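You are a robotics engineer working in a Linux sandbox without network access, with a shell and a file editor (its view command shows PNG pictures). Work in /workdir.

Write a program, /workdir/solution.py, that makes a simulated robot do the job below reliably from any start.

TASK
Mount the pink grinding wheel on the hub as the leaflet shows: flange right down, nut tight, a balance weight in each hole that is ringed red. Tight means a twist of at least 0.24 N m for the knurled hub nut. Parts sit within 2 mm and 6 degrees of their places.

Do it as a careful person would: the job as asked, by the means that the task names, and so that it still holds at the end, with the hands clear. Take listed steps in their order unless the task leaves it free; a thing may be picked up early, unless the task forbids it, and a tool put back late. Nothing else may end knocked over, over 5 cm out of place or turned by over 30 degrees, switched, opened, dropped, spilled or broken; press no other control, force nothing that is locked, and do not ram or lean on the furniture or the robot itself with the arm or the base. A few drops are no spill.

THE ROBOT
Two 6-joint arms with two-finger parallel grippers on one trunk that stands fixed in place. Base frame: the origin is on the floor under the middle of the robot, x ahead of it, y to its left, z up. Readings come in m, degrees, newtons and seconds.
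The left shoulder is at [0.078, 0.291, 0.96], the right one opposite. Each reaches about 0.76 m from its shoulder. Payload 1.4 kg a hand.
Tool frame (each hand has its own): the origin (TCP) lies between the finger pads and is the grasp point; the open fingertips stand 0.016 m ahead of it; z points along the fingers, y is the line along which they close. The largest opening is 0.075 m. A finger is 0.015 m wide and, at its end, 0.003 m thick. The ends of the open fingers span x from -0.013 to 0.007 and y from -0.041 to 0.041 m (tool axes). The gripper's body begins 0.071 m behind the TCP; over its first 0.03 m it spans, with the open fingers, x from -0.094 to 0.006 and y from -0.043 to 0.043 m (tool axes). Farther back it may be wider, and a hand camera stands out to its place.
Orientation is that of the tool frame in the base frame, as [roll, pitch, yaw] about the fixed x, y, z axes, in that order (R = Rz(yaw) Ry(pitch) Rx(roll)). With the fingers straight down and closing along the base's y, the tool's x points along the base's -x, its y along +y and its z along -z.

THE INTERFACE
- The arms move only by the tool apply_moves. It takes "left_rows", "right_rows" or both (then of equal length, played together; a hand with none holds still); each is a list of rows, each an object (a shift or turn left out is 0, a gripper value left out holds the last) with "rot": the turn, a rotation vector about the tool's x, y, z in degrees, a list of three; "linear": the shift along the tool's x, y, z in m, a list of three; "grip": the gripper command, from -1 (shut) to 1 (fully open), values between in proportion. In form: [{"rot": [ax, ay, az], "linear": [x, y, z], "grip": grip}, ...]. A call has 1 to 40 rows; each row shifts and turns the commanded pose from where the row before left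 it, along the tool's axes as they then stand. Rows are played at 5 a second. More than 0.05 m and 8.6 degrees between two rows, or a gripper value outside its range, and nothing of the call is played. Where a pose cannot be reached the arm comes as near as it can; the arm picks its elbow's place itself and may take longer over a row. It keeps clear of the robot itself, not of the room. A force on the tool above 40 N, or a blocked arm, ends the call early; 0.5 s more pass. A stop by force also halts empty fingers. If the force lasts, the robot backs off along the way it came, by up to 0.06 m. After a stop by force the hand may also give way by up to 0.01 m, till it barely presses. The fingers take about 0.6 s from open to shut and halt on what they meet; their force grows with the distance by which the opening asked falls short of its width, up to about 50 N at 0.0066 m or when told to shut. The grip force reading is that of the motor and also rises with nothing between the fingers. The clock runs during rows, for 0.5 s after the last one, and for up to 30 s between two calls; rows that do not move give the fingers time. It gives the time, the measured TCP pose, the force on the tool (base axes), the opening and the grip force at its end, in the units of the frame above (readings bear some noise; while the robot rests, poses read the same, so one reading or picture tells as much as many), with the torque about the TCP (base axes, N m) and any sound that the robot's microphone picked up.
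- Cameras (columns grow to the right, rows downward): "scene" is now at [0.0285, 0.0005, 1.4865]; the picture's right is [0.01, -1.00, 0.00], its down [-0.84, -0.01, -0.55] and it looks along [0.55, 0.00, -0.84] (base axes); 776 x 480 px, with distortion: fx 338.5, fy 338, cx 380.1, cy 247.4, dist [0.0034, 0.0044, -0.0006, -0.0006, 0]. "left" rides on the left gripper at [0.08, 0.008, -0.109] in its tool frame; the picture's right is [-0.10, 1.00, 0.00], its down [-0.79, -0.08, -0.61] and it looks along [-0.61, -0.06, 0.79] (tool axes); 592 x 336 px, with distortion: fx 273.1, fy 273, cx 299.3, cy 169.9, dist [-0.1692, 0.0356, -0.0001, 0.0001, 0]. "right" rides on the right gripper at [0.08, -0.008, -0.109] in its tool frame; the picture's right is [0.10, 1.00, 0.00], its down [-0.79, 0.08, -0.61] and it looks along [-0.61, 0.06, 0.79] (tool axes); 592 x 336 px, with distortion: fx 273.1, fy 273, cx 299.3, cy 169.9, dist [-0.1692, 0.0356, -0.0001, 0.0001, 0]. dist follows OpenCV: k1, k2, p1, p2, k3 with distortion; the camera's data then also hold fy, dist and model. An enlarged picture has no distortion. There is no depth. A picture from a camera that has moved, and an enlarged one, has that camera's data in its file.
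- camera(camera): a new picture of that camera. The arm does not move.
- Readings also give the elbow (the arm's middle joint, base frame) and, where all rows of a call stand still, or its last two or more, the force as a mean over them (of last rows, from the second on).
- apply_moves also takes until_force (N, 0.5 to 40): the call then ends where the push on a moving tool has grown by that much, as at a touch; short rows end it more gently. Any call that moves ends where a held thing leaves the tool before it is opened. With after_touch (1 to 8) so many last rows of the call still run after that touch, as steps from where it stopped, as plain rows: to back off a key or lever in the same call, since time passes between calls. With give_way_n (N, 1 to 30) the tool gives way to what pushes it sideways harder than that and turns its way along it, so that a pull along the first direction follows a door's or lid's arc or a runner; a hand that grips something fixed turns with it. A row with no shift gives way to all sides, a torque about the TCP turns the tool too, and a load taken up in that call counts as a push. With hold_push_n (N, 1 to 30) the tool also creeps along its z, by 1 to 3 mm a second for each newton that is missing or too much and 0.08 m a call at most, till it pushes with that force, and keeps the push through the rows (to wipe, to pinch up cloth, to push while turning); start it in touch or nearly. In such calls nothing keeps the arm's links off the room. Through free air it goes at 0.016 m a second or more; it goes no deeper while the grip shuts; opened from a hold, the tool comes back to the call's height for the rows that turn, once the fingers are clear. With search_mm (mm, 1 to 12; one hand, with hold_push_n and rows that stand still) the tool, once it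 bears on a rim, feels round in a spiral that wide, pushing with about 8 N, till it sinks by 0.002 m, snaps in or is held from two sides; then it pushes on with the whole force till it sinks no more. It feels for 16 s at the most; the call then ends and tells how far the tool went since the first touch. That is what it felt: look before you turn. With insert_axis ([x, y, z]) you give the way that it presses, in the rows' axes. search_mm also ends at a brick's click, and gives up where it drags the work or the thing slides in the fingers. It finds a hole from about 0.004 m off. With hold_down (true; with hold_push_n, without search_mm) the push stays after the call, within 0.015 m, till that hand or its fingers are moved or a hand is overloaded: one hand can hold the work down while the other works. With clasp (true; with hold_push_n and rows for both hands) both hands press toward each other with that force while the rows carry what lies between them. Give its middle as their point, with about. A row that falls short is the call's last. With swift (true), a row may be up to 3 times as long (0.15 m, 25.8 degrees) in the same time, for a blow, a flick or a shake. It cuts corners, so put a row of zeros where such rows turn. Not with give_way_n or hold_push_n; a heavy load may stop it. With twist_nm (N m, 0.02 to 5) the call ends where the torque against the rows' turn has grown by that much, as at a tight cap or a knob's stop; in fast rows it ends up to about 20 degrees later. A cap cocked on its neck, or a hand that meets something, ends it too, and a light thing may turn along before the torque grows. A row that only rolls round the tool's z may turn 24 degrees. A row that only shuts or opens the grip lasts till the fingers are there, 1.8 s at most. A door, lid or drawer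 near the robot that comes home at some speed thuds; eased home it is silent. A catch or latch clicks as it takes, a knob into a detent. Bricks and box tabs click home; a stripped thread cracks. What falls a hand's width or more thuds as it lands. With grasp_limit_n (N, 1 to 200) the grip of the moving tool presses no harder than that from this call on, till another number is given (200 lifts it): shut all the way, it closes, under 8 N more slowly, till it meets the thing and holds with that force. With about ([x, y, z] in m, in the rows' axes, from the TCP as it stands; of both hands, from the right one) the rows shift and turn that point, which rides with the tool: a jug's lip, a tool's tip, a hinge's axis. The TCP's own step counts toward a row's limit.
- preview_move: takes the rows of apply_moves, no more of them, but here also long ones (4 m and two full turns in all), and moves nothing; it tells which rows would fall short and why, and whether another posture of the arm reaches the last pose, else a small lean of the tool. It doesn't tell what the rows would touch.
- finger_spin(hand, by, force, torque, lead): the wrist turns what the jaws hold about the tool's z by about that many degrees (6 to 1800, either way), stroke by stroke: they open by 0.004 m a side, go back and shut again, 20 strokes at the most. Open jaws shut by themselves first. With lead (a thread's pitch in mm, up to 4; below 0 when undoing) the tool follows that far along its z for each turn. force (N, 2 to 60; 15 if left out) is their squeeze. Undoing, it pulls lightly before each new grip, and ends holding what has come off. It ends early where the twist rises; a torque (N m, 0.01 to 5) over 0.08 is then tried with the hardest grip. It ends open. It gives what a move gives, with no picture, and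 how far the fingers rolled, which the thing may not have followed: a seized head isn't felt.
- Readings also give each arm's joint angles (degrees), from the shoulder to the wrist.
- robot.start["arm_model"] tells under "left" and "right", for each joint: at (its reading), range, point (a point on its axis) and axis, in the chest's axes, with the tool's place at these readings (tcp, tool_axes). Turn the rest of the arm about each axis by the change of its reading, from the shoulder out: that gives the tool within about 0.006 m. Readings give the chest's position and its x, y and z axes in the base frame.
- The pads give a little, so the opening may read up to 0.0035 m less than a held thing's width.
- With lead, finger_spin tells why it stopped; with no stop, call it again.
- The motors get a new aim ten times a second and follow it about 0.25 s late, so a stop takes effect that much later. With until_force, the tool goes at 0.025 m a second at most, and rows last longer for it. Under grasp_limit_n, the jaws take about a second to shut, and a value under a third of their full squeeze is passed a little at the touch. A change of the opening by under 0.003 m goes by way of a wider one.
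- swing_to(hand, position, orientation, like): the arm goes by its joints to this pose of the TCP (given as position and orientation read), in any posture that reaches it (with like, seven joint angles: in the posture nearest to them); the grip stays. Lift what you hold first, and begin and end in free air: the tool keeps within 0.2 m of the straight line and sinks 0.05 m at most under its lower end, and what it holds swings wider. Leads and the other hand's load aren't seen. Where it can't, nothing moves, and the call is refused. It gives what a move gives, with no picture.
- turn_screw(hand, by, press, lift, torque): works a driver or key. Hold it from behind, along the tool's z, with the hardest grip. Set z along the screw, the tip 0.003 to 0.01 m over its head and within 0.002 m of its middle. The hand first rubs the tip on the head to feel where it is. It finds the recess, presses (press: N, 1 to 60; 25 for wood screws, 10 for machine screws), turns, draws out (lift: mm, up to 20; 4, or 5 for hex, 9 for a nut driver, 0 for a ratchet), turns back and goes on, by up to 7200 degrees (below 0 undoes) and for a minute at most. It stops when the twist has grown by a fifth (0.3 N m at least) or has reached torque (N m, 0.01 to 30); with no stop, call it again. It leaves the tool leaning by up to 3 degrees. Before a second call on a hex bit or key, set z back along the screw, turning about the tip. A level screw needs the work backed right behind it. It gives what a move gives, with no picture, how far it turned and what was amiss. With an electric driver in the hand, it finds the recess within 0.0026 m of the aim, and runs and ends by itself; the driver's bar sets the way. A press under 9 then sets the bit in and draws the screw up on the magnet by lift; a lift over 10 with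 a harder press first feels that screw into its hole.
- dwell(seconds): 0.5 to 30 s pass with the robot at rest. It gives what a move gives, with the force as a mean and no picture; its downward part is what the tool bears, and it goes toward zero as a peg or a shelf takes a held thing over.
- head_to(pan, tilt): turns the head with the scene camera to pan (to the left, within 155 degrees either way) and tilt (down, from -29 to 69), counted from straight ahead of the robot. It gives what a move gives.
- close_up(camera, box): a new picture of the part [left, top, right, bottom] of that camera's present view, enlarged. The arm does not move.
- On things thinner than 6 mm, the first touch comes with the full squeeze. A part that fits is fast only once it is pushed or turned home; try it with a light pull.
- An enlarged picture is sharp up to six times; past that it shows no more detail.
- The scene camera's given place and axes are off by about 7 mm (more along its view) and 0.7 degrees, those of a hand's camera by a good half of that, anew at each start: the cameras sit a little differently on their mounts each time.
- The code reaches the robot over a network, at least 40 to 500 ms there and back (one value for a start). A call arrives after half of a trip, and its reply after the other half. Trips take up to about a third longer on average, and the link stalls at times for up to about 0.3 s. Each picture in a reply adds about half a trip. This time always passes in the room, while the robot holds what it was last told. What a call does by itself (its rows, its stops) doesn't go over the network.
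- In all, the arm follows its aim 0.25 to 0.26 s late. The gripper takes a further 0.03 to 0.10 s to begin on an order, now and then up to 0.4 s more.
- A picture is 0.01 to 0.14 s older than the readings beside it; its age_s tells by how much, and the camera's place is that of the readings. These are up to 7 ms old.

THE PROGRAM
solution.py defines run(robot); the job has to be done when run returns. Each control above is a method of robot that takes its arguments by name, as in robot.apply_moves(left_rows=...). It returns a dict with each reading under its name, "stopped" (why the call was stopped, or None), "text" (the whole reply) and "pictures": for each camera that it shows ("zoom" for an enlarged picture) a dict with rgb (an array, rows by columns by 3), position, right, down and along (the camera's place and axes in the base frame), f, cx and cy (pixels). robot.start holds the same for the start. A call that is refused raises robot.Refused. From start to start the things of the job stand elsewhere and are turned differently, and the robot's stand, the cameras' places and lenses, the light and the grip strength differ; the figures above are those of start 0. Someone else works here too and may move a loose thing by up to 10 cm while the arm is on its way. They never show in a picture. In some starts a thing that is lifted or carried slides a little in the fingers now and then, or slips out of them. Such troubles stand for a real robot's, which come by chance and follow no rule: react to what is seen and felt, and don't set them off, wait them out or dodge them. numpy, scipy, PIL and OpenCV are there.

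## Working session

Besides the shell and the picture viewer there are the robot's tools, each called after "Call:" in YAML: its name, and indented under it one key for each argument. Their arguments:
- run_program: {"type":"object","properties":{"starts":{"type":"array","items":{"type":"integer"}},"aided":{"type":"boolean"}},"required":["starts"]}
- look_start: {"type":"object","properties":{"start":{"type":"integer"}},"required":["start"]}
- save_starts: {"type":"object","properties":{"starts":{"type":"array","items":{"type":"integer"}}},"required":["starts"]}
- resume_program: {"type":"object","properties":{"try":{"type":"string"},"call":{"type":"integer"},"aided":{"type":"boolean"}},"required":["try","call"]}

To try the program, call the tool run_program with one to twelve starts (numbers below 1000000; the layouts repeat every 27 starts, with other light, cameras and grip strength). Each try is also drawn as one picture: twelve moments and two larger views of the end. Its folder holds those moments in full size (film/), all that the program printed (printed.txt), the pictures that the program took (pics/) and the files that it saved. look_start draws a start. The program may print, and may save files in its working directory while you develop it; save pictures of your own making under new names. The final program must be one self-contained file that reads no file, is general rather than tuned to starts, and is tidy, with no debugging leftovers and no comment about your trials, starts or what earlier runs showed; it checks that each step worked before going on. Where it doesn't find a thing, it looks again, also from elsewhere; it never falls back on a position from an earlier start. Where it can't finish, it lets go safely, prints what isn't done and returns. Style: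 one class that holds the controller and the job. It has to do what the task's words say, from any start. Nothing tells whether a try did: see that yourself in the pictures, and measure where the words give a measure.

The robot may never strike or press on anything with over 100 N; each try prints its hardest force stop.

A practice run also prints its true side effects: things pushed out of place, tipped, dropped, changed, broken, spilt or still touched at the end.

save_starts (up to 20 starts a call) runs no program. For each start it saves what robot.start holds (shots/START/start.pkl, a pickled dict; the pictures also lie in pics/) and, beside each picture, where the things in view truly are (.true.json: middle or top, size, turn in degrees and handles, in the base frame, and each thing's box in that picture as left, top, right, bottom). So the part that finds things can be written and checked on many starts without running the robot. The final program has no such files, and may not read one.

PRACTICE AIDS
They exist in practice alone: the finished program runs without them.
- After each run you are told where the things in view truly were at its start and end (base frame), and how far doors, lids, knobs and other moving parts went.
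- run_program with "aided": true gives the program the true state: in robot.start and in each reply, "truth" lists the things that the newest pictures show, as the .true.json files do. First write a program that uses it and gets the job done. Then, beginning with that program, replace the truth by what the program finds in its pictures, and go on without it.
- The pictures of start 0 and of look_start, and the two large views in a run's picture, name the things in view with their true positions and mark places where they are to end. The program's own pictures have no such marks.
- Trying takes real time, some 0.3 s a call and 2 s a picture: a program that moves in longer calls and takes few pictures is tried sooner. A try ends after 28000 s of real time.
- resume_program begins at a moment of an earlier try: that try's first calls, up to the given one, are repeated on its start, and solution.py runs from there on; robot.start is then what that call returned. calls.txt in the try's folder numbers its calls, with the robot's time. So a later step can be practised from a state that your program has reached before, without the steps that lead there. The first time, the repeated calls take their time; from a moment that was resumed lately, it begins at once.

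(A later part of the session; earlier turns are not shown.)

```bash
cd /workdir && cat src/d_class.py
```

```text
# ---------------------------------------------------------------- the job

PARTS = ('wheel', 'flange', 'nut', 'first weight', 'second weight')
# Colour, radius and height of the blob that betrays a part, and how far off its axis that lies.
CUES = dict(hub=(BLUE, 0.05, 0.02, 0.05), wheel=(BLUE, 0.035, 0.074, 0.05),
            flange=(RED, 0.006, 0.01, 0.04), nut=(BLUE, 0.015, 0.012, 0.015),
            weight=(YELLOW, 0.007, 0.015, 0.012))
# Colour that tells a part from things of like outline, where on it that shows, and how strongly.
PROOFS = dict(wheel=(RED, [(0.05, 0, 0), (0, 0.05, 0), (-0.05, 0, 0), (0, -0.05, 0)], 0.2),
              weight=(YELLOW, [(0, 0, 0.015)], 0.7))
CRADLE = shape([(0, [(70, -74), (70, -30)])])    # from the middle of the wheel standing in it
LEDGES = [(0.068, 0.078), (0.038, 0.088)]    # radius and top of the mounted wheel and flange
BENCH_HEIGHT = 0.75    # where the search for the hub begins
MATCHED = 0.45    # least share of a shape's edges that counts as seeing it

# By part: the height of its origin above the bench when mounted, and its weight.
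SEATS = dict(wheel=0.07, flange=0.078, nut=0.1, weight=0.081)
WEIGHTS = dict(wheel=4.2, flange=4.1, nut=0.6, weight=0.2)
# The width that is gripped, and the openings that go round it and that let go of it.
# 'ring' is a wheel that has fallen over: it is gripped between its bore and its rim.
WIDTHS = dict(wheel=0.016, ring=0.049, flange=0.033, nut=0.031, weight=0.012)
OPENINGS = dict(wheel=0.044, ring=0.068, flange=0.05, nut=0.048, weight=0.034)
RELEASES = dict(wheel=0.044, ring=0.055, flange=0.046, nut=0.044, weight=0.02)
# The rims that a part passes on its way down: how far above its seat it meets each,
# how far towards the flat it keeps there, and how well it has to be lined up (millimetres).
RIMS = dict(wheel=[(55.3, 0, 2), (15.5, 0, 0.6)], flange=[(39.3, 1.2, 0.8), (21, 0.3, 0.6)],
            nut=[(17.3, 0, 0.5)], weight=[(7, 0, 0.45)])
PAST = 2.3    # below a rim, where its chamfer ends
# Heights above the seat: where the hand aims, where it may let go, and where a part counts as on.
DEPTHS = dict(wheel=(6, 10, 4), flange=(-4, 2, 2.3), nut=(5, 10.5, 12), weight=(-3, 4, 2.5))
TWIST = 0.38    # newton metres, safely above the 0.24 that count as tight
IDLE_TWIST = 0.15    # about what the joints' friction alone makes the torque read
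MOST_TURNS = 12
STRAINED, UNSAFE = 50, 300    # costs of a plan
MOST_TRIES = 8    # for each part


def kind(name):
    return name.split()[-1]


def grasps(manner, lying=False):
    """Tool poses in a part's frame, by turn about the part and by lean; the cost of each lean."""
    turns = turn('z', np.arange(0, 360, 2.5 if manner == 'wheel' else 7.5)[:, None])
    if manner == 'ring':
        leans, sides = np.tile(np.arange(15, 56, 5), 2), np.repeat([-0.0375, 0.0375], 9)
        pads = [shift(0, side, 0.0045) for side in sides]
        return turns @ pads @ leaning(0, leans) @ shift(0.002, 0, -0.01), ((leans - 25) / 15) ** 2
    if manner == 'wheel':
        leans = np.arange(-45, 46, 7.5)
        rim = (turns @ shift(-0.044) @ turn('z', leans) @ turn('y', 90) @ turn('z', 90)
               @ shift(0.002, 0, -0.0165))
        return np.vstack([rim, turn('x', 180) @ rim]), (leans / 40) ** 2
    leans = np.arange(-50, 101, 5.0)
    cos, sin = np.cos(np.radians(leans)), np.abs(np.sin(np.radians(leans)))
    # The fingertips' corners keep above the part's foot, and off the bench under a lying part.
    heights = dict(flange=12, nut=3.5, weight=10.5 - lying)[manner] + 6.5 * cos + 7 * sin
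    backs = lying * np.sign(leans) * (4.5 - 6.5 * sin - 7 * np.abs(cos))
    pads = [shift(back / 1000, 0, height / 1000) for back, height in zip(backs, heights)]
    blind = np.exp((leans - 50) / 2) * (manner != 'flange')    # the camera sees the holes edge on
    return (turns @ pads @ leaning(0, leans) @ shift(0.002, 0, -0.01),
            ((leans - 15) / 20) ** 2 + blind)


class WheelMounter:
    """Controller and job. A step that fails raises RuntimeError and is tried afresh."""

    def __init__(self, robot):
        self.robot = robot
        self.arms = [self.describe(name) for name in ('left', 'right')]
        self.note(robot.start)
        for arm in self.arms:
            arm.command = inverse(arm, arm.reading)
            arm.lens = as_view(robot.start['pictures'][arm.name], arm.reading)
        self.scene = as_view(robot.start['pictures']['scene'])
        self.pan = 0
        self.shapes = {name: SHAPES[kind(name)] for name in ('hub', *PARTS)}
        self.poses = {}
        self.mounted = []
        self.ringed = []
        self.threaded = self.tight = False    # the nut
        self.jams = dict(wheel=0, flange=0)
        self.bench = BENCH_HEIGHT
        self.cradle = []
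        self.clutter = []

    def describe(self, name):
        start = self.robot.start
        points = np.add(start['arm_model'][name]['point'], start['chest position'])
        return SimpleNamespace(
            name=name, base=np.r_[points[0, :2], points[1, 2]],
            zero=np.zeros(6), stand=np.eye(4), sightings=[],    # true pose against readings
            offset=np.eye(4),    # stand, as corrected by the latest look
            bias=np.zeros(6), friction=np.array([0.45, 1.3, 0.9, 1.4, 1.2, 1.05]),    # in degrees
            doubt=np.tile(np.eye(2) * 0.1, (6, 1, 1)),    # covariance of bias and friction
            kick=np.zeros((2, 6)),    # learnt extra for a tap, backwards and forwards
            engaged=False,    # whether the fingers have gone round a part and not yet backed out
            origin=None,    # offset, hold and the part's pose when it was picked up
            manner=None,    # how the part is gripped: as its kind is, or as a ring
            held=None, hold=np.eye(4))    # the part in the hand, and its pose in the tool frame

    # ------------------------------------------------------------ moving

    def note(self, reply):
        self.state = reply
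        for arm in self.arms:
            arm.reading = shift(*reply[arm.name + '_position'])
            angles = reply[arm.name + '_orientation']
            arm.reading[:3, :3] = Rotation.from_euler('xyz', angles, degrees=True).as_matrix()

    @staticmethod
    def joints(arm):
        motors = inverse(arm, arm.reading)
        return motors - BACKLASH * np.tanh((arm.command - motors) / 0.15)

    def opening(self, arm):
        return self.state[arm.name + '_grip_width']

    def tool(self, arm, joints=None):
        """Where the tool truly is, now or at the given joint readings."""
        joints = self.joints(arm) if joints is None else joints
        return arm.offset @ forward(arm, joints + arm.zero)

    def joints_for(self, arm, pose):
        return inverse(arm, inv(arm.offset) @ pose) - arm.zero

    @staticmethod
    def sag(arm, joints, push=0):
        """How far the command must lie off the joints to hold them there, pushing down so hard."""
        load = (WEIGHTS[kind(arm.held)] if arm.held else 0) - push
        return arm.bias + load * np.degrees(jacobian(arm, joints, arm.hold)[2]) * SOFTNESS

    @staticmethod
    def lag(arm, joints):
        """How far friction keeps moving joints behind; the shoulder's grows with the reach."""
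        return arm.friction * (1, max(50 + joints[1], 40) / 80, 1, 1, 1, 1)

    def nearest_joints(self, arm, pose):
        """Joint angles for a pose; at the arm's limits, its position counts before its turn."""
        def misfit(joints):
            return np.r_[gap(self.tool(arm, joints) @ arm.hold, goal) * (50, 50, 50, 1, 1, 0.5),
                         100 * min(pedestal_gap(arm, joints) - 0.012, 0)]

        sag, spare = self.sag(arm, self.joints(arm)), arm.friction + 1
        low, high = LOWEST - sag + spare, HIGHEST - sag - spare
        exact, goal = self.joints_for(arm, pose), pose @ arm.hold
        start = np.clip(self.joints(arm) if np.isnan(exact).any() else exact, low, high)
        return least_squares(misfit, start, bounds=(low, high)).x

    def play(self, arm, commands, **options):
        """Sends one row for each of the commanded joint angles; gives why it stopped, if it did."""
        commands = np.vstack([arm.command, commands])
        # A call that ends far from its command counts as blocked, so friction bears part of a load.
        commands[-1, 1:4] += max(-self.sag(arm, commands[-1])[1:4].sum() - 8, 0) / 3
        commands[1:] = np.clip(commands[1:], LOWEST + 0.5, HIGHEST - 0.5)
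        poses = forward(arm, commands)
        steps = [gap(np.eye(4), inv(a) @ b) for a, b in zip(poses, poses[1:])]
        rows = [dict(linear=step[:3].tolist(), rot=np.degrees(step[3:]).tolist()) for step in steps]
        if any(norm(row['linear']) > 0.049 or norm(row['rot']) > 8.5 for row in rows):
            options['swift'] = True
        for first in range(0, len(rows), 40):
            options[arm.name + '_rows'] = rows[first:first + 40]
            self.note(self.robot.apply_moves(**options))
            fell_short = 'out of reach' in self.state['text']
            stopped = self.state['stopped'] or ('out of reach' if fell_short else None)
            if stopped:
                break
        arm.command = commands[-1]
        lost = arm.held and self.opening(arm) < 0.004 and self.unload(arm)
        if stopped:
            self.take_command(arm)
        if lost:
            raise RuntimeError(f'the {lost} slipped out of the fingers')
        return stopped

    def take_command(self, arm):
        """After a stop, makes the commanded pose a known one again."""
        joints = self.joints(arm)
        arm.command = np.clip(joints + self.sag(arm, joints), LOWEST + 0.5, HIGHEST - 0.5)
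        pose = forward(arm, arm.command)
        angles = Rotation.from_matrix(pose[:3, :3]).as_euler('xyz', degrees=True)
        with suppress(self.robot.Refused):
            self.note(self.robot.swing_to(hand=arm.name, position=pose[:3, 3].tolist(),
                                          orientation=angles.tolist(),
                                          like=self.state[arm.name + '_joint angles']))

    @staticmethod
    def pace(arm, commands, speed):
        """Rows that run the command through the given joint angles at an even pace."""
        commands = np.vstack([arm.command, commands])
        fine = np.vstack([np.linspace(a, b, 12) for a, b in zip(commands, commands[1:])])
        poses = forward(arm, fine)
        steps = np.array([gap(a, b) for a, b in zip(poses, poses[1:])])
        way = np.maximum(norm(steps[:, :3], axis=1) / 0.035, norm(steps[:, 3:], axis=1) / 0.13)
        way = np.r_[0, np.cumsum(np.maximum(way, np.abs(np.diff(fine, axis=0)).max(1) / 9))]
        marks = np.linspace(0, way[-1], int(way[-1] / speed) + 3)[1:]
        return list(np.transpose([np.interp(marks, way, joint) for joint in fine.T]))

    def lead(self, arm, path):
        """Commands that keep ahead of a path by what friction holds back, and the last ways."""
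        commands, ways = [], np.zeros(6)
        for a, b in zip(path, path[1:]):
            ways = np.where(np.abs(b - a) > 0.1, np.sign(b - a), ways)
            commands += [at + self.sag(arm, at) + self.lag(arm, at) * ways for at in (a, b)]
        return commands, ways

    def follow(self, arm, path, speed=1.0):
        """Takes the joints along a path through free air and leaves them at ease."""
        path = np.vstack([self.joints(arm), path])
        for share in (1, 0.4):
            commands, ways = self.lead(arm, path)
            rows = self.pace(arm, commands, speed * share)
            stopped = self.play(arm, rows + rows[-1:] * 2 + [path[-1] + self.sag(arm, path[-1])])
            if not stopped or np.abs(path[-1] - self.joints(arm)).max() < 3:
                return self.learn(arm, path, ways, rows[-1])
            distances = norm(path - self.joints(arm), axis=1)
            leg = (distances[:-1] + distances[1:] - norm(np.diff(path, axis=0), axis=1)).argmin()
            path = np.vstack([self.joints(arm), path[leg + 1:]])
        raise RuntimeError(f'the {arm.name} arm was {stopped}')

    def learn(self, arm, path, ways, command):
        """Updates bias and friction from how far the joints stayed behind at the end of a path."""
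        joints = self.joints(arm)
        lag = self.lag(arm, joints) * ways
        change = min(0.01 + 0.001 * np.ptp(path, axis=0).sum(), 0.08)
        arm.doubt += np.diag([1 if arm.held else 0.2, 0.1]) * change
        surprises = np.clip(command - joints - self.sag(arm, joints) - lag, -1, 1)
        for j in np.flatnonzero(ways):
            row, surprise = np.array([1, lag[j] / arm.friction[j]]), surprises[j]
            if ((joints[j] - path[:, j]) * ways[j]).max() < 0.3:    # it never broke loose
                surprise = ways[j] * max(surprise * ways[j] - 0.3, 0)
            gain = arm.doubt[j] @ row / (row @ arm.doubt[j] @ row + 0.2)
            arm.bias[j] = np.clip(arm.bias[j] + gain[0] * surprise, -2, 2)
            arm.friction[j] = np.clip(arm.friction[j] + gain[1] * surprise, 0.2, 2.5)
            arm.doubt[j] -= np.outer(gain, row @ arm.doubt[j])

    def tap(self, arm, step):
        """Moves stuck joints by a fraction of a degree with one short pulse of the command."""
        before, ways = self.joints(arm), np.sign(step)
        side = np.int32(step > 0), np.arange(6)
        rest = before + self.sag(arm, before)
        pulse = ways * (1.4 * self.lag(arm, before) + arm.kick[side]) + 2.2 * step
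        parts = [pulse * group for group in np.repeat(np.eye(2), 3, 1)]    # the wrist goes last
        rows = [rest + on * part for part in parts if part.any() for on in (1, 0, 0)]
        self.play(arm, [rest] + rows, swift=True)
        missed = (step - self.joints(arm) + before) * ways
        stuck = missed > 0.8 * np.abs(step)
        arm.kick[side] = np.clip(arm.kick[side] + np.clip(1.2 * missed + 0.15 * stuck, -0.4, 0.4),
                                 -1, 2.5)

    def settle(self, arm, goal, across, upward=1.5, angle=2.0, look=None):
        """Brings the held part, or else the tool, within these millimetres and degrees of goal."""
        scale = np.sqrt(belief((across, across, upward), angle))
        if arm.held:    # what counts is where a dip will take it
            scale[:2, 2] = self.dip_step(arm, 1000 / across)[1][:2]
        for count in range(20):
            if look:
                look()
            joints, weighting = self.joints(arm), scale / max(1, count / 10)
            error = weighting @ gap(self.tool(arm) @ arm.hold, goal)
            slopes = weighting @ jacobian(arm, joints + arm.zero, arm.hold)
            step = self.easiest_step(slopes, error, joints + self.sag(arm, joints), arm.friction)
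            if np.abs(error).max() < 1 or not step.any():
                break
            if np.abs(step).max() > 1.2:
                self.follow(arm, joints + step * (np.abs(step) > 0.4), 0.4)
            else:
                self.tap(arm, step)
        if np.abs(error[:3]).max() > 4:
            raise RuntimeError(f'the {arm.name} hand does not get into place')

    @staticmethod
    def easiest_step(slopes, error, joints, lag):
        """The joint step that cancels an error with the fewest and the finest joints."""
        options = []
        for used in np.ndindex(*[2] * 6):
            part = slopes * used
            step = np.linalg.solve(part.T @ part + np.eye(6) * 0.05, part.T @ error)
            scatter = norm(part, axis=0) * (ROUGHNESS + 0.15 * np.minimum(np.abs(step), 1))
            command = joints + step + np.sign(step) * (lag + 0.5)
            if not ((command > HIGHEST) & (step > 0) | (command < LOWEST) & (step < 0)).any():
                left = np.abs(error - part @ step)
                cost = np.hypot(norm(left), norm(scatter)) + 4 * max(left.max() - 1, 0)
                options.append((cost, step))
        return min(options, key=lambda option: option[0])[1]

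    def line(self, arm, pose):
        """Joint angles along the straight line from the tool to a pose."""
        start = self.tool(arm)
        step = gap(start, pose)
        shares = np.linspace(0, 1, int(norm(step[:3]) / 0.04) + 2)[1:]
        return [self.nearest_joints(arm, moved(start, step * share)) for share in shares]

    def straight(self, arm, pose):
        self.follow(arm, self.line(arm, pose), 0.4)

    def dip_step(self, arm, depth):
        """The shoulder's turn that lowers the held part by depth, and the shift that it gives."""
        slope = jacobian(arm, self.joints(arm) + arm.zero, arm.hold)[:3, 1]
        return -depth / slope[2], -depth * slope / slope[2]

    def dip(self, arm, depth):
        """Lowers or lifts by the shoulder alone, so that friction keeps the other joints put."""
        joints, command = self.joints(arm), arm.command.copy()
        command[1] = (joints + self.sag(arm, joints) + np.sign(depth) * self.lag(arm, joints))[1]
        command[1] += self.dip_step(arm, depth)[0]
        self.play(arm, self.pace(arm, command, 0.1) + [command])

    def work_in(self, arm, goal, push=0):
        """Presses the held part towards a pose, wiggling the joints so that nothing sticks."""
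        start, end = self.joints(arm), self.nearest_joints(arm, goal @ inv(arm.hold))
        rows = np.arange(1, 31)[:, None]
        wiggle = np.sin(2 * np.pi * (rows / (5, 1, 7.5, 6, 6, 5) + (0, 0.25, 0, 0, 0.25, 0.25)))
        fading = np.clip(np.minimum(rows, 30 - rows) / 4, 0, 1)
        self.play(arm, start + (end - start) * np.minimum(rows / 18, 1) + self.sag(arm, end, push)
                  + 1.3 * self.lag(arm, end) * wiggle * fading)

    def ease(self, arm):
        """Takes all push off the arm where it stands."""
        joints = self.joints(arm)
        self.play(arm, self.pace(arm, joints + self.sag(arm, joints), 0.3))

    def room(self, arm, joints, opening, without, doubt=0):
        """How far the arm and its load stay from all things but one, at each set of joint angles.

        With doubt, points count as that much closer for each metre from the fingers' ends.
        """
        def slack(points):
            return doubt * np.clip(norm(points, axis=-1) - 0.04, 0, 0.08)

        tools, hand = self.tool(arm, joints), hand_points(opening)
        if arm.held:
            hand = np.vstack([hand, carry(arm.hold, part_points(self.shapes[arm.held]))])
        posts, spikes = [(0, 0, 9, self.bench), PEDESTAL, *self.clutter], []
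        for name in self.poses.keys() - {without}:
            posts += posts_of(self.shapes[name], self.poses[name])
            if name not in ('wheel', 'flange'):    # slim enough to get between the hand's points
                spikes += list(carry(self.poses[name], part_points(self.shapes[name])[-24::4]))
        spikes = carry(inv(tools), np.reshape(spikes, (-1, 3)))
        forearm = carry(arm.offset @ forearm_end(arm, joints + arm.zero), FOREARM_POINTS)
        return np.min([clearance(carry(tools, hand), posts, slack(hand)),
                       clearance(forearm, posts, 0.045),
                       (hand_distance(spikes, opening) - slack(spikes)).min(-1, initial=1)], 0)

    def travel(self, arm, goal):
        """Goes to joint angles by the lowest way that keeps hand and load clear of things."""
        start, raises = self.joints(arm), np.array(list(np.ndindex(6, 6)))
        paths = np.array([[start, start + RAISE * a, goal + RAISE * b, goal] for a, b in raises])
        fine = np.hstack([np.linspace(paths[:, i], paths[:, i + 1], count, axis=1)
                          for i, count in enumerate((5, 30, 5))])
        room = self.room(arm, fine, self.opening(arm), arm.held)
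        wanted = np.minimum(room[0, 0] + 0.001 * norm(fine - start, axis=2),
                            room[0, -1] + 0.001 * norm(fine - goal, axis=2))
        best = (1000 * (np.minimum(wanted, 0.04) - room).max(1) + raises.sum(1)).argmin()
        self.follow(arm, paths[best][[False, *(raises[best] > 0), True]], 0.7 if arm.held else 1)

    def park(self, arm):
        aside = np.array([np.sign(arm.base[1]) * 50, -5, 85, 80, 0, 0])
        if np.abs(self.joints(arm) - aside).max() > 8:
            self.travel(arm, aside)
        self.take_command(arm)    # a stop of the other arm resets this one's command too
        arm.offset = arm.stand

    def grip(self, arm, opening, force=200):
        """Sets the opening; at zero the fingers shut with at most that force."""
        rows = [dict(grip=min(opening / 0.0375 - 1, 1)), {}]
        self.note(self.robot.apply_moves(**{arm.name + '_rows': rows}, grasp_limit_n=force))
```

```bash
cd /workdir && cat src/e_look.py src/f_plan.py
```

```text
    # ------------------------------------------------------------ looking

    def zoom(self, arm, middle, radius):
        """Enlarged view of a ball around middle, by an arm's camera or (None) the scene's."""
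        whole = dict(arm.lens, pose=self.tool(arm) @ arm.lens['pose']) if arm else self.scene
        size = np.array(whole['rgb'].shape[1::-1])
        depth = max((middle - whole['pose'][:3, 3]) @ whole['pose'][:3, 2], 0.05)
        half = size * np.clip(radius * whole['f'] / depth / size[1], 1 / 12, 0.48)
        centre = np.clip(project(whole, middle), half, size - half)
        box = np.r_[centre - half, centre + half].round().astype(int).tolist()
        picture = self.robot.close_up(camera=arm.name if arm else 'scene', box=box)
        view = dict(picture['pictures']['zoom'], pose=whole['pose'], arm=arm, depth=depth)
        view['fingers'] = np.zeros(view['rgb'].shape[:2], np.uint8)
        for hand in [arm] if arm else self.arms:
            for piece in hand_pieces(self.opening(hand))[:-2 if arm else None]:
                view['fingers'] |= patch(view, project(view, carry(self.tool(hand), piece)))
        return view

    def zoom_on(self, arm, body, pose, span):
        points = carry(pose, part_points(body))
        middle = (points.min(0) + points.max(0)) / 2
        return self.zoom(arm, middle, norm(points - middle, axis=1).max() + span)

    def overview(self, pan):
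        """Parks the arms and pictures the part of the bench that they can reach."""
        for arm in self.arms:
            self.park(arm)
        self.note(self.robot.head_to(pan=pan, tilt=55))
        self.scene = as_view(self.robot.camera(camera='scene')['pictures']['scene'])
        return self.zoom(None, np.array([0.5, 0.05, self.bench]), 0.3)

    def restings(self, name):
        """Poses in which a part may rest over a point of the bench, the usual ones first."""
        spins = turn('z', np.arange(0, 360, 12))
        propped = np.vstack(spins[:, None] @ turn('y', np.arange(12, 80, 12)))
        propped[:, 2, 3] = propped[:, 2, :3] @ (-0.0625, 0, 0.008)
        return dict(
            hub=[[turn('z', 180)]],
            wheel=[shift(z=0.074) @ spins[:15] @ turn('y', 90), [shift(z=0.008)], propped],
            flange=[spins[:4]],
            nut=[[np.eye(4)]],
            weight=[[np.eye(4)], spins @ shift(-0.014, 0, 0.006) @ turn('y', 90)])[kind(name)]

    def examine(self, name, view, pixel):
        """Fits a part at a spot of a wide view: its pose and the share of edges matched."""
        _, _, height, span = CUES[kind(name)]
        body, spot = self.shapes[name], on_level(view, pixel, self.bench + height)
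        for radius, top in LEDGES[:len(self.mounted)] if kind(name) == 'weight' else ():
            raised = on_level(view, pixel, self.bench + top + height)
            if norm((raised - self.poses['hub'][:3, 3])[:2]) < radius:
                spot = raised
        close = self.zoom(view['arm'], spot, 1.9 * span)
        prior = belief((30, 30, 4) if span < 0.02 else 30, (1.5, 1.5, 30))
        fits = []
        for restings in self.restings(name):
            guesses = [shift(*spot - (0, 0, height)) @ resting for resting in restings]
            cradled = name == 'wheel' and tilt(guesses[0]) > 80
            others = [(CRADLE, shift(*guesses[0][:3, 3]))] if cradled else []
            pose, matched, _ = locate([close], body, guesses, span, prior, others)
            if body['mark']:
                pose = face_mark(close, body, pose)
                pose, matched, _ = refine([close], body, pose, upright(pose), prior)
            if kind(name) in PROOFS:
                colour, points, strength = PROOFS[kind(name)]
                shown = sample(tint(close, colour, 3), project(close, carry(pose, points)))
                matched *= np.clip(np.median(shown) / strength, 0, 1)
            fits.append((pose, matched))
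            if matched > 0.7:
                break
        return max(fits, key=lambda fit: fit[1])

    def find(self, name, view):
        """Looks for a part among the blobs of its colour that nothing known explains."""
        colour, radius, _, _ = CUES[kind(name)]
        places = on_level(view, np.indices(view['rgb'].shape[1::-1]).T, self.bench)[..., :2]
        within = np.any([norm(places - arm.base[:2], axis=2) < 0.78 for arm in self.arms], 0)
        values = tint(view, colour) * (within & (view['fingers'] == 0))
        if not view['arm']:
            values *= ~self.leaflet(view)
        for other, pose in self.poses.items():
            if kind(name) != 'weight' or kind(other) == 'weight':    # it may lie on the others
                values *= ~patch(view, project(view, carry(pose, part_points(self.shapes[other]))))
        for pixel in spots(values, radius * view['f'] / view['depth'], 5):
            pose, matched = self.examine(name, view, pixel)
            if matched > MATCHED:
                self.poses[name] = pose
                return True
        return False

    @staticmethod
    def leaflet(view):
        """Mask of the white card that stands behind the work."""
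        grey = tint(view, (-1, 1, 0), 1.5)
        bright = cv2.morphologyEx(tint(view, (0, 1, 0)), cv2.MORPH_TOPHAT, np.ones((61, 61)))
        white = (grey > np.percentile(grey, 85) - 0.1) & (bright > 0.3)
        white[0] = True    # closes the outline where the picture cuts it
        cards = regions(white, 31)
        return patch(view, cards[0]) if cards else np.zeros(white.shape, bool)

    def survey(self):
        """Finds the hub, how far the job has got, the loose parts and what else is in the way."""
        self.poses = {name: pose for name, pose in self.poses.items()
                      if name in ('hub', *self.mounted)}
        for self.pan in (self.pan, 20, -20, 0):    # the view that finds the hub sets the frame
            view = self.overview(self.pan)
            if 'hub' in self.poses or self.find('hub', view):
                break
        else:
            raise RuntimeError('the hub is nowhere to be seen')
        self.bench = self.poses['hub'][2, 3]
        self.take_stock()
        for name in PARTS:
            if name not in self.poses:
                self.find(name, view)
        self.note_clutter(view)

    def search(self, name):
        """Looks for a missing part farther to the sides, and behind the hub with each hand."""
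        for side, arm in enumerate(self.arms):
            outward = np.array([0, np.sign(arm.base[1]), 0])
            behind = self.poses['hub'][:3, 3] + (0.05, 0, 0) + 0.05 * outward
            if self.find(name, self.zoom(None, behind + 0.3 * outward, 0.3)):
                return
            azimuths, leans = np.mgrid[-90:91:10, 10:41:15].reshape(2, -1)
            poses = shift(*behind + 0.08 * outward + (0, 0, 0.17)) @ leaning(azimuths, leans)
            costs = self.awkwardness(None, poses, 0.075)[side]
            costs += (leans + azimuths * outward[1]) / 10
            self.grip(arm, 0.075)
            self.travel(arm, self.nearest_joints(arm, poses[costs.argmin()]))
            with suppress(RuntimeError):
                self.take_bearings(arm, 0.015)
            found = self.find(name, self.zoom(arm, behind, 0.12))
            self.park(arm)
            if found:
                return
        raise RuntimeError(f'the {name} is nowhere to be seen')

    def note_clutter(self, view):
        """Covers the leaflet, the block and the wheel's cradle with posts."""
        card = self.leaflet(view)
        foot = [(u, np.flatnonzero(card[:, u])[-1]) for u in np.flatnonzero(card.any(0))[::20]]
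        self.clutter = [(x + 0.025 + height / 3, y, 0.03, self.bench + height + 0.04)
                        for x, y, _ in on_level(view, np.reshape(foot, (-1, 2)), self.bench)
                        for height in (0, 0.08, 0.16, 0.24)]
        wood = tint(view, WOOD, 2) - tint(dict(rgb=cv2.medianBlur(view['rgb'], 101)), WOOD)
        for block in regions((wood - np.median(wood) > 0.26) & ~card, 21)[:4]:
            rim = on_level(view, block[::9], self.bench + 0.022)
            self.clutter += [(x, y, 0.004, z) for x, y, z in rim]
            for name in (self.poses.keys() - self.mounted) & {*PARTS[3:]}:    # may stand in it
                foot = on_level(view, project(view, self.poses[name][:3, 3]), self.bench + 0.015)
                if (ConvexHull(rim[:, :2]).equations @ (*foot[:2], 1)).max() < -0.008:
                    self.poses[name][:3, 3] = foot
        if 'wheel' in self.poses and tilt(self.poses['wheel']) > 80:
            line = carry(self.poses['wheel'], [(0, y, 0) for y in (-0.05, -0.017, 0.017, 0.05)])
            self.cradle = [(x, y, 0.028, self.bench + 0.044) for x, y, _ in line]
        self.clutter += self.cradle

    def take_stock(self):
        """Counts the next part as mounted if the scene camera shows it in its place."""
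        if 'flange' in self.mounted:    # it may turn within its play
            self.poses['flange'] = self.inspect('flange')[0]
        for name in PARTS[len(self.mounted):][:1]:
            pose, down = self.inspect(name)
            if pose is not None:
                self.poses[name] = pose
            self.threaded = down and name == 'nut'
            if down and (name != 'nut' or self.tight):
                self.mounted.append(name)
        if 'flange' in self.mounted and not self.ringed:
            self.find_rings()

    def inspect(self, name):
        """A part's pose on the hub (None if it isn't there), and whether it is down."""
        seat, body, top = self.seat(name), self.shapes[name], RIMS[kind(name)][0][0] / 1000
        others = [(self.shapes[other], self.poses[other]) for other in ('hub', *self.mounted)
                  if other != name]
        guesses, degrees = [shift(z=top / 2) @ seat], 0.2
        if name in ('wheel', 'flange') and name not in self.mounted:    # these can jam askew
            spins, degrees = turn('z', np.arange(0, 360, 60)), 10
            guesses += list(guesses[0] @ spins @ turn('x', 12) @ inv(spins))
        view = self.zoom_on(None, body, guesses[0], top / 3)
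        spread = degrees, degrees, 3
        pose, _, _ = locate([view], body, guesses, top / 2, belief(10, spread), others)
        ray = (pose - view['pose'])[:3, 3]
        pose = shift(*ray * ((seat - pose)[:2, 3] @ ray[:2]) / (ray[:2] @ ray[:2])) @ pose
        pose, matched, _ = refine([view], body, pose, pose, belief((0.05, 2, 5), spread), others)
        _, aside, height = (pose - seat)[:3, 3] * 1000
        there = matched > 0.55 and abs(aside) < 1.5 + 150 * top
        if name in self.mounted or there and -4 < height < DEPTHS[kind(name)][2] and tilt(pose) < 3:
            rest = shift(z=height / 1000 * (name == 'nut' and not self.tight))
            return seat @ rest @ turn('z', heading(inv(seat) @ pose)), True
        if body['mark']:
            pose = face_mark(view, body, pose, 3)
        return pose if there and height > 0 else None, False

    def find_rings(self):
        """Notes which holes of the mounted flange are ringed red."""
        pose = self.poses['flange']
        circle = carry(turn('z', np.arange(0, 360, 20)), [(5.2, 0, 10)])[:, 0]
        reds = redness(self.zoom_on(None, self.shapes['flange'], pose, 0.005), pose,
                       [circle + (x, y, 0) for x, y in FLANGE_HOLES])
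        order = np.argsort(reds)
        if reds[order[-2]] < reds[order[-3]] + 0.1:
            raise RuntimeError('the red rings do not show')
        self.ringed = [FLANGE_HOLES[i] for i in order[-2:]]

    def calibrate(self, arm):
        """Learns from the fingers where the camera sits, and from the hub where the arm is."""
        self.grip(arm, 0.075)
        hub, body = self.poses['hub'], self.shapes['hub']
        azimuths, leans = np.meshgrid(np.arange(-90, 91, 5), (20, 30, 40))
        poses = shift(*hub[:3, 3] + (0, 0, 0.06)) @ leaning(azimuths, leans) @ shift(0.03, 0, -0.17)
        for roll in (-30, 30, 0, -50, 50):
            options = self.joints_for(arm, poses).reshape(-1, 6)
            ease = np.minimum(margin(options), 15) - np.nan_to_num(abs(options[:, 5] - roll))
            self.travel(arm, options[ease.argmax()])
            if not arm.sightings and not self.find_fingers(arm):
                continue
            wrist = self.tool(arm) @ inv(HAND)
            errors = [0] if arm.sightings else [-12, -6, 0, 6, 12]
            guesses = [wrist @ turn('x', x) @ turn('y', y) @ inv(wrist) @ hub
                       for x in errors for y in errors]
            for view_span, span in ((0.04 + max(errors) / 300, 0.03), (0.005, 0.005)):
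                view = self.zoom_on(arm, body, np.mean(guesses, 0), view_span)
                seen, matched, _ = locate([view], body, guesses, span, belief(30, 6))
                guesses = [face_mark(view, body, seen)]
            dot, *beside = redness(view, seen, carry(turn('z', [0, -14, 14]), [(40, 0, 12.4)]))
            if matched > 0.6 and dot > max(beside) + 0.15:    # the wheel may hide the dot
                self.reconcile(arm, seen, hub)
            if len(arm.sightings) == 2:
                break
        self.park(arm)
        if not arm.sightings:
            raise RuntimeError(f'the {arm.name} camera does not find the hub')

    def find_fingers(self, arm):
        tool = self.tool(arm)
        view = self.zoom(arm, carry(tool, (-0.01, 0, -0.01)), 0.036)
        view.pop('fingers')
        seen, matched, _ = locate([view], finger_shape(self.opening(arm)), [tool], 0.025,
                                  belief(10, 0.1))
        if matched > MATCHED:
            arm.lens['pose'] = inv(seen) @ view['pose']
        return matched > MATCHED

    def reconcile(self, arm, seen, known):
        """Fits the arm's joint zeros and place to all its sightings of things known."""
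        arm.sightings.append((self.joints(arm), inv(self.tool(arm)) @ seen, known))
        scale = 1 / np.r_[[0.002] * 3, np.radians([0.6] * 3)]

        def misfit(x):
            return np.concatenate([x[:3] / 0.4, x[3:6] / 3, x[6:] / 0.012] + [
                gap(shift(*x[6:]) @ forward(arm, joints + x[:6]) @ relative, pose) * scale
                for joints, relative, pose in arm.sightings])

        best = least_squares(misfit, np.zeros(9)).x
        arm.zero = best[:6]
        arm.offset = arm.stand = shift(*best[6:])

    # ------------------------------------------------------------ planning

    def awkwardness(self, name, poses, opening, rise=0.05):
        """For each arm, the cost of working at tool poses: near joint limits or other things."""
        stations = np.array([poses, poses @ shift(z=-0.035), shift(z=rise) @ poses])
        costs = np.zeros((len(self.arms), *poses.shape[:-2]))
        for arm, cost in zip(self.arms, costs):
            joints = self.joints_for(arm, stations)
            spare = np.fmin(margin(joints).min(0), 500 * pedestal_gap(arm, joints[0]) - 2)
            cost += np.exp((8 - spare) / 3.5)
            near = spare > -15
            if near.any():
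                room = self.room(arm, joints[:, near], opening, name, 0.15).min(0)
                stretch = np.exp((45 - joints[0, near, 2]) / 8)
                cost[near] += (np.exp((0.004 - room) / 0.002) + stretch
                               + ((joints[0, near, 4:] / (70, 120)) ** 2).sum(1))
        return costs

    def plan(self, name, manner):
        """Cheapest way to carry a part: cost, manner, arm, grasp, and the part's pose at the end.

        Only the flange has to end at a given turn. It, or a weight that has fallen over, may be
        set down on the way for a new grip.
        """
        start = self.poses[name]
        lying = manner == 'weight' and tilt(start) > 45
        options, lean_costs = grasps(manner, lying)
        seats, cants = shift(z=0.037 * (manner == 'ring')) @ self.seat(name) @ options, [0]
        if manner == 'wheel':
            cants = [0, -5, 5]    # the play in its cradle extends the reach
            # Unless it hangs straight down it swivels; held aslant it leaves room under the hand.
            lean_costs = lean_costs + (norm((start @ options - start)[..., :2, 3], axis=2)
                                       * (tilt(start) > 45) / 0.012) ** 2
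            seats = seats @ turn('x', 3 * seats[..., 2, 1])
            seats[..., 2, 3] += 0.009
        taking = np.min([self.awkwardness(name, start @ options @ turn('x', cant), OPENINGS[manner])
                         + abs(cant) for cant in cants], 0)
        giving = self.awkwardness(name, seats, RELEASES[manner]) + lean_costs
        ways = [(seats, giving, turns, 0)
                for turns in range(1 if name == 'flange' else len(options))]
        onward = giving.min(1, keepdims=True) if lying else giving
        for spot in self.free_spots(name) if lying or name == 'flange' else ():
            for resting in self.restings(name)[1][::3] if lying else [np.eye(4)]:
                stops = spot @ resting @ options
                stopping = self.awkwardness(name, stops, OPENINGS[kind(name)])
                ways += [(stops, stopping + lean_costs * (not lying), turns,
                          10 + (np.roll(stopping, -turns, 1) + onward).min())
                         for turns in range(1 if lying else len(options))]
        totals = np.array([taking + np.roll(costs, -turns, 1) + rest
                           for _, costs, turns, rest in ways])
        way, arm, i, j = np.unravel_index(totals.argmin(), totals.shape)
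        tools, _, turns, _ = ways[way]
        end = np.roll(tools, -turns, 0)[i, j] @ inv(options[i, j])
        return totals.min(), manner, self.arms[arm], options[i, j], end

    def pair_weights(self):
        """Pairs the two weights with the two holes in the easier way."""
        weights = self.poses.keys() & PARTS[3:]
        pairings, costs = (self.ringed, self.ringed[::-1]), []
        for self.ringed in pairings:
            costs.append(sum(self.plan(name, 'weight')[0] for name in weights))
        self.ringed = pairings[np.argmin(costs)]

    def space(self, name, places):
        """How far each place on the bench lies from all things but one."""
        parts = [posts_of(self.shapes[other], self.poses[other])
                 for other in self.poses.keys() - {name}]
        posts = np.array(sum(parts, self.clutter))
        return (norm(places[:, None, :2] - posts[:, :2], axis=2) - posts[:, 2]).min(1)

    def plan_slide(self):
        """Best way to draw the flange nearer, fingertips in its bore: cost, arm and tool poses."""
        pose, ways = upright(self.poses['flange']), []
        azimuths, leans, rolls = np.mgrid[0:360:10, 20:56:5, -90:91:45].reshape(3, -1)
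        hooks = (pose @ shift(z=0.021) @ leaning(azimuths, leans) @ turn('z', rolls)
                 @ shift(0.002, 0, -0.012))
        hooking, grips = self.awkwardness('flange', hooks, 0, 0.02), pose @ grasps('flange')[0]
        for step in 0.06 * turn('z', np.arange(0, 360, 20))[:, :3, 0]:
            spaces = self.space('flange', pose[:3, 3] + np.linspace(0, step, 4))
            costs = (hooking + self.awkwardness('flange', shift(*step) @ hooks, 0, 0.02)
                     + self.awkwardness('flange', shift(*step) @ grips, OPENINGS['flange']).min()
                     + UNSAFE * (spaces.min() < min(spaces[0], 0.045)))
            side, i = np.unravel_index(costs.argmin(), costs.shape)
            tools = [shift(z=0.012), np.eye(4), shift(*step)] @ hooks[i]
            ways.append((costs.min(), self.arms[side], tools))
        return min(ways, key=lambda way: way[0])

    def free_spots(self, name):
        """Places around the hub, in easy reach, where the scene camera shows plain bench."""
        grid = np.mgrid[-1:1:21j, -1:1:21j, :1].reshape(3, -1).T
        disc = grid[norm(grid, axis=1) < 1]
        places = self.poses['hub'][:3, 3] + 0.25 * disc
        pixels = project(self.scene, places[:, None] + 0.055 * disc)
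        plain = np.all([np.ptp(sample(tint(self.scene, mix), pixels), axis=1) < most
                        for mix, most in (((1, 0, 0), 0.45), (BLUE, 0.2))], 0)
        space = self.space(name, places)
        reach = np.max([norm(places - arm.base, axis=1) for arm in self.arms], 0)
        order = np.argsort(0.1 * reach - np.minimum(space, 0.075))
        places = places[order][(plain & (space > 0.05))[order]]
        for _ in range(5):
            if len(places):
                yield shift(*places[0])
                places = places[norm(places - places[0], axis=1) > 0.08]

    def seat(self, name):
        if kind(name) == 'weight':
            x, y = np.divide(self.ringed[PARTS.index(name) - 3], 1000)
            return self.poses['flange'] @ shift(x, y, SEATS['weight'] - SEATS['flange'])
        return self.poses['hub'] @ shift(z=SEATS[name])
```

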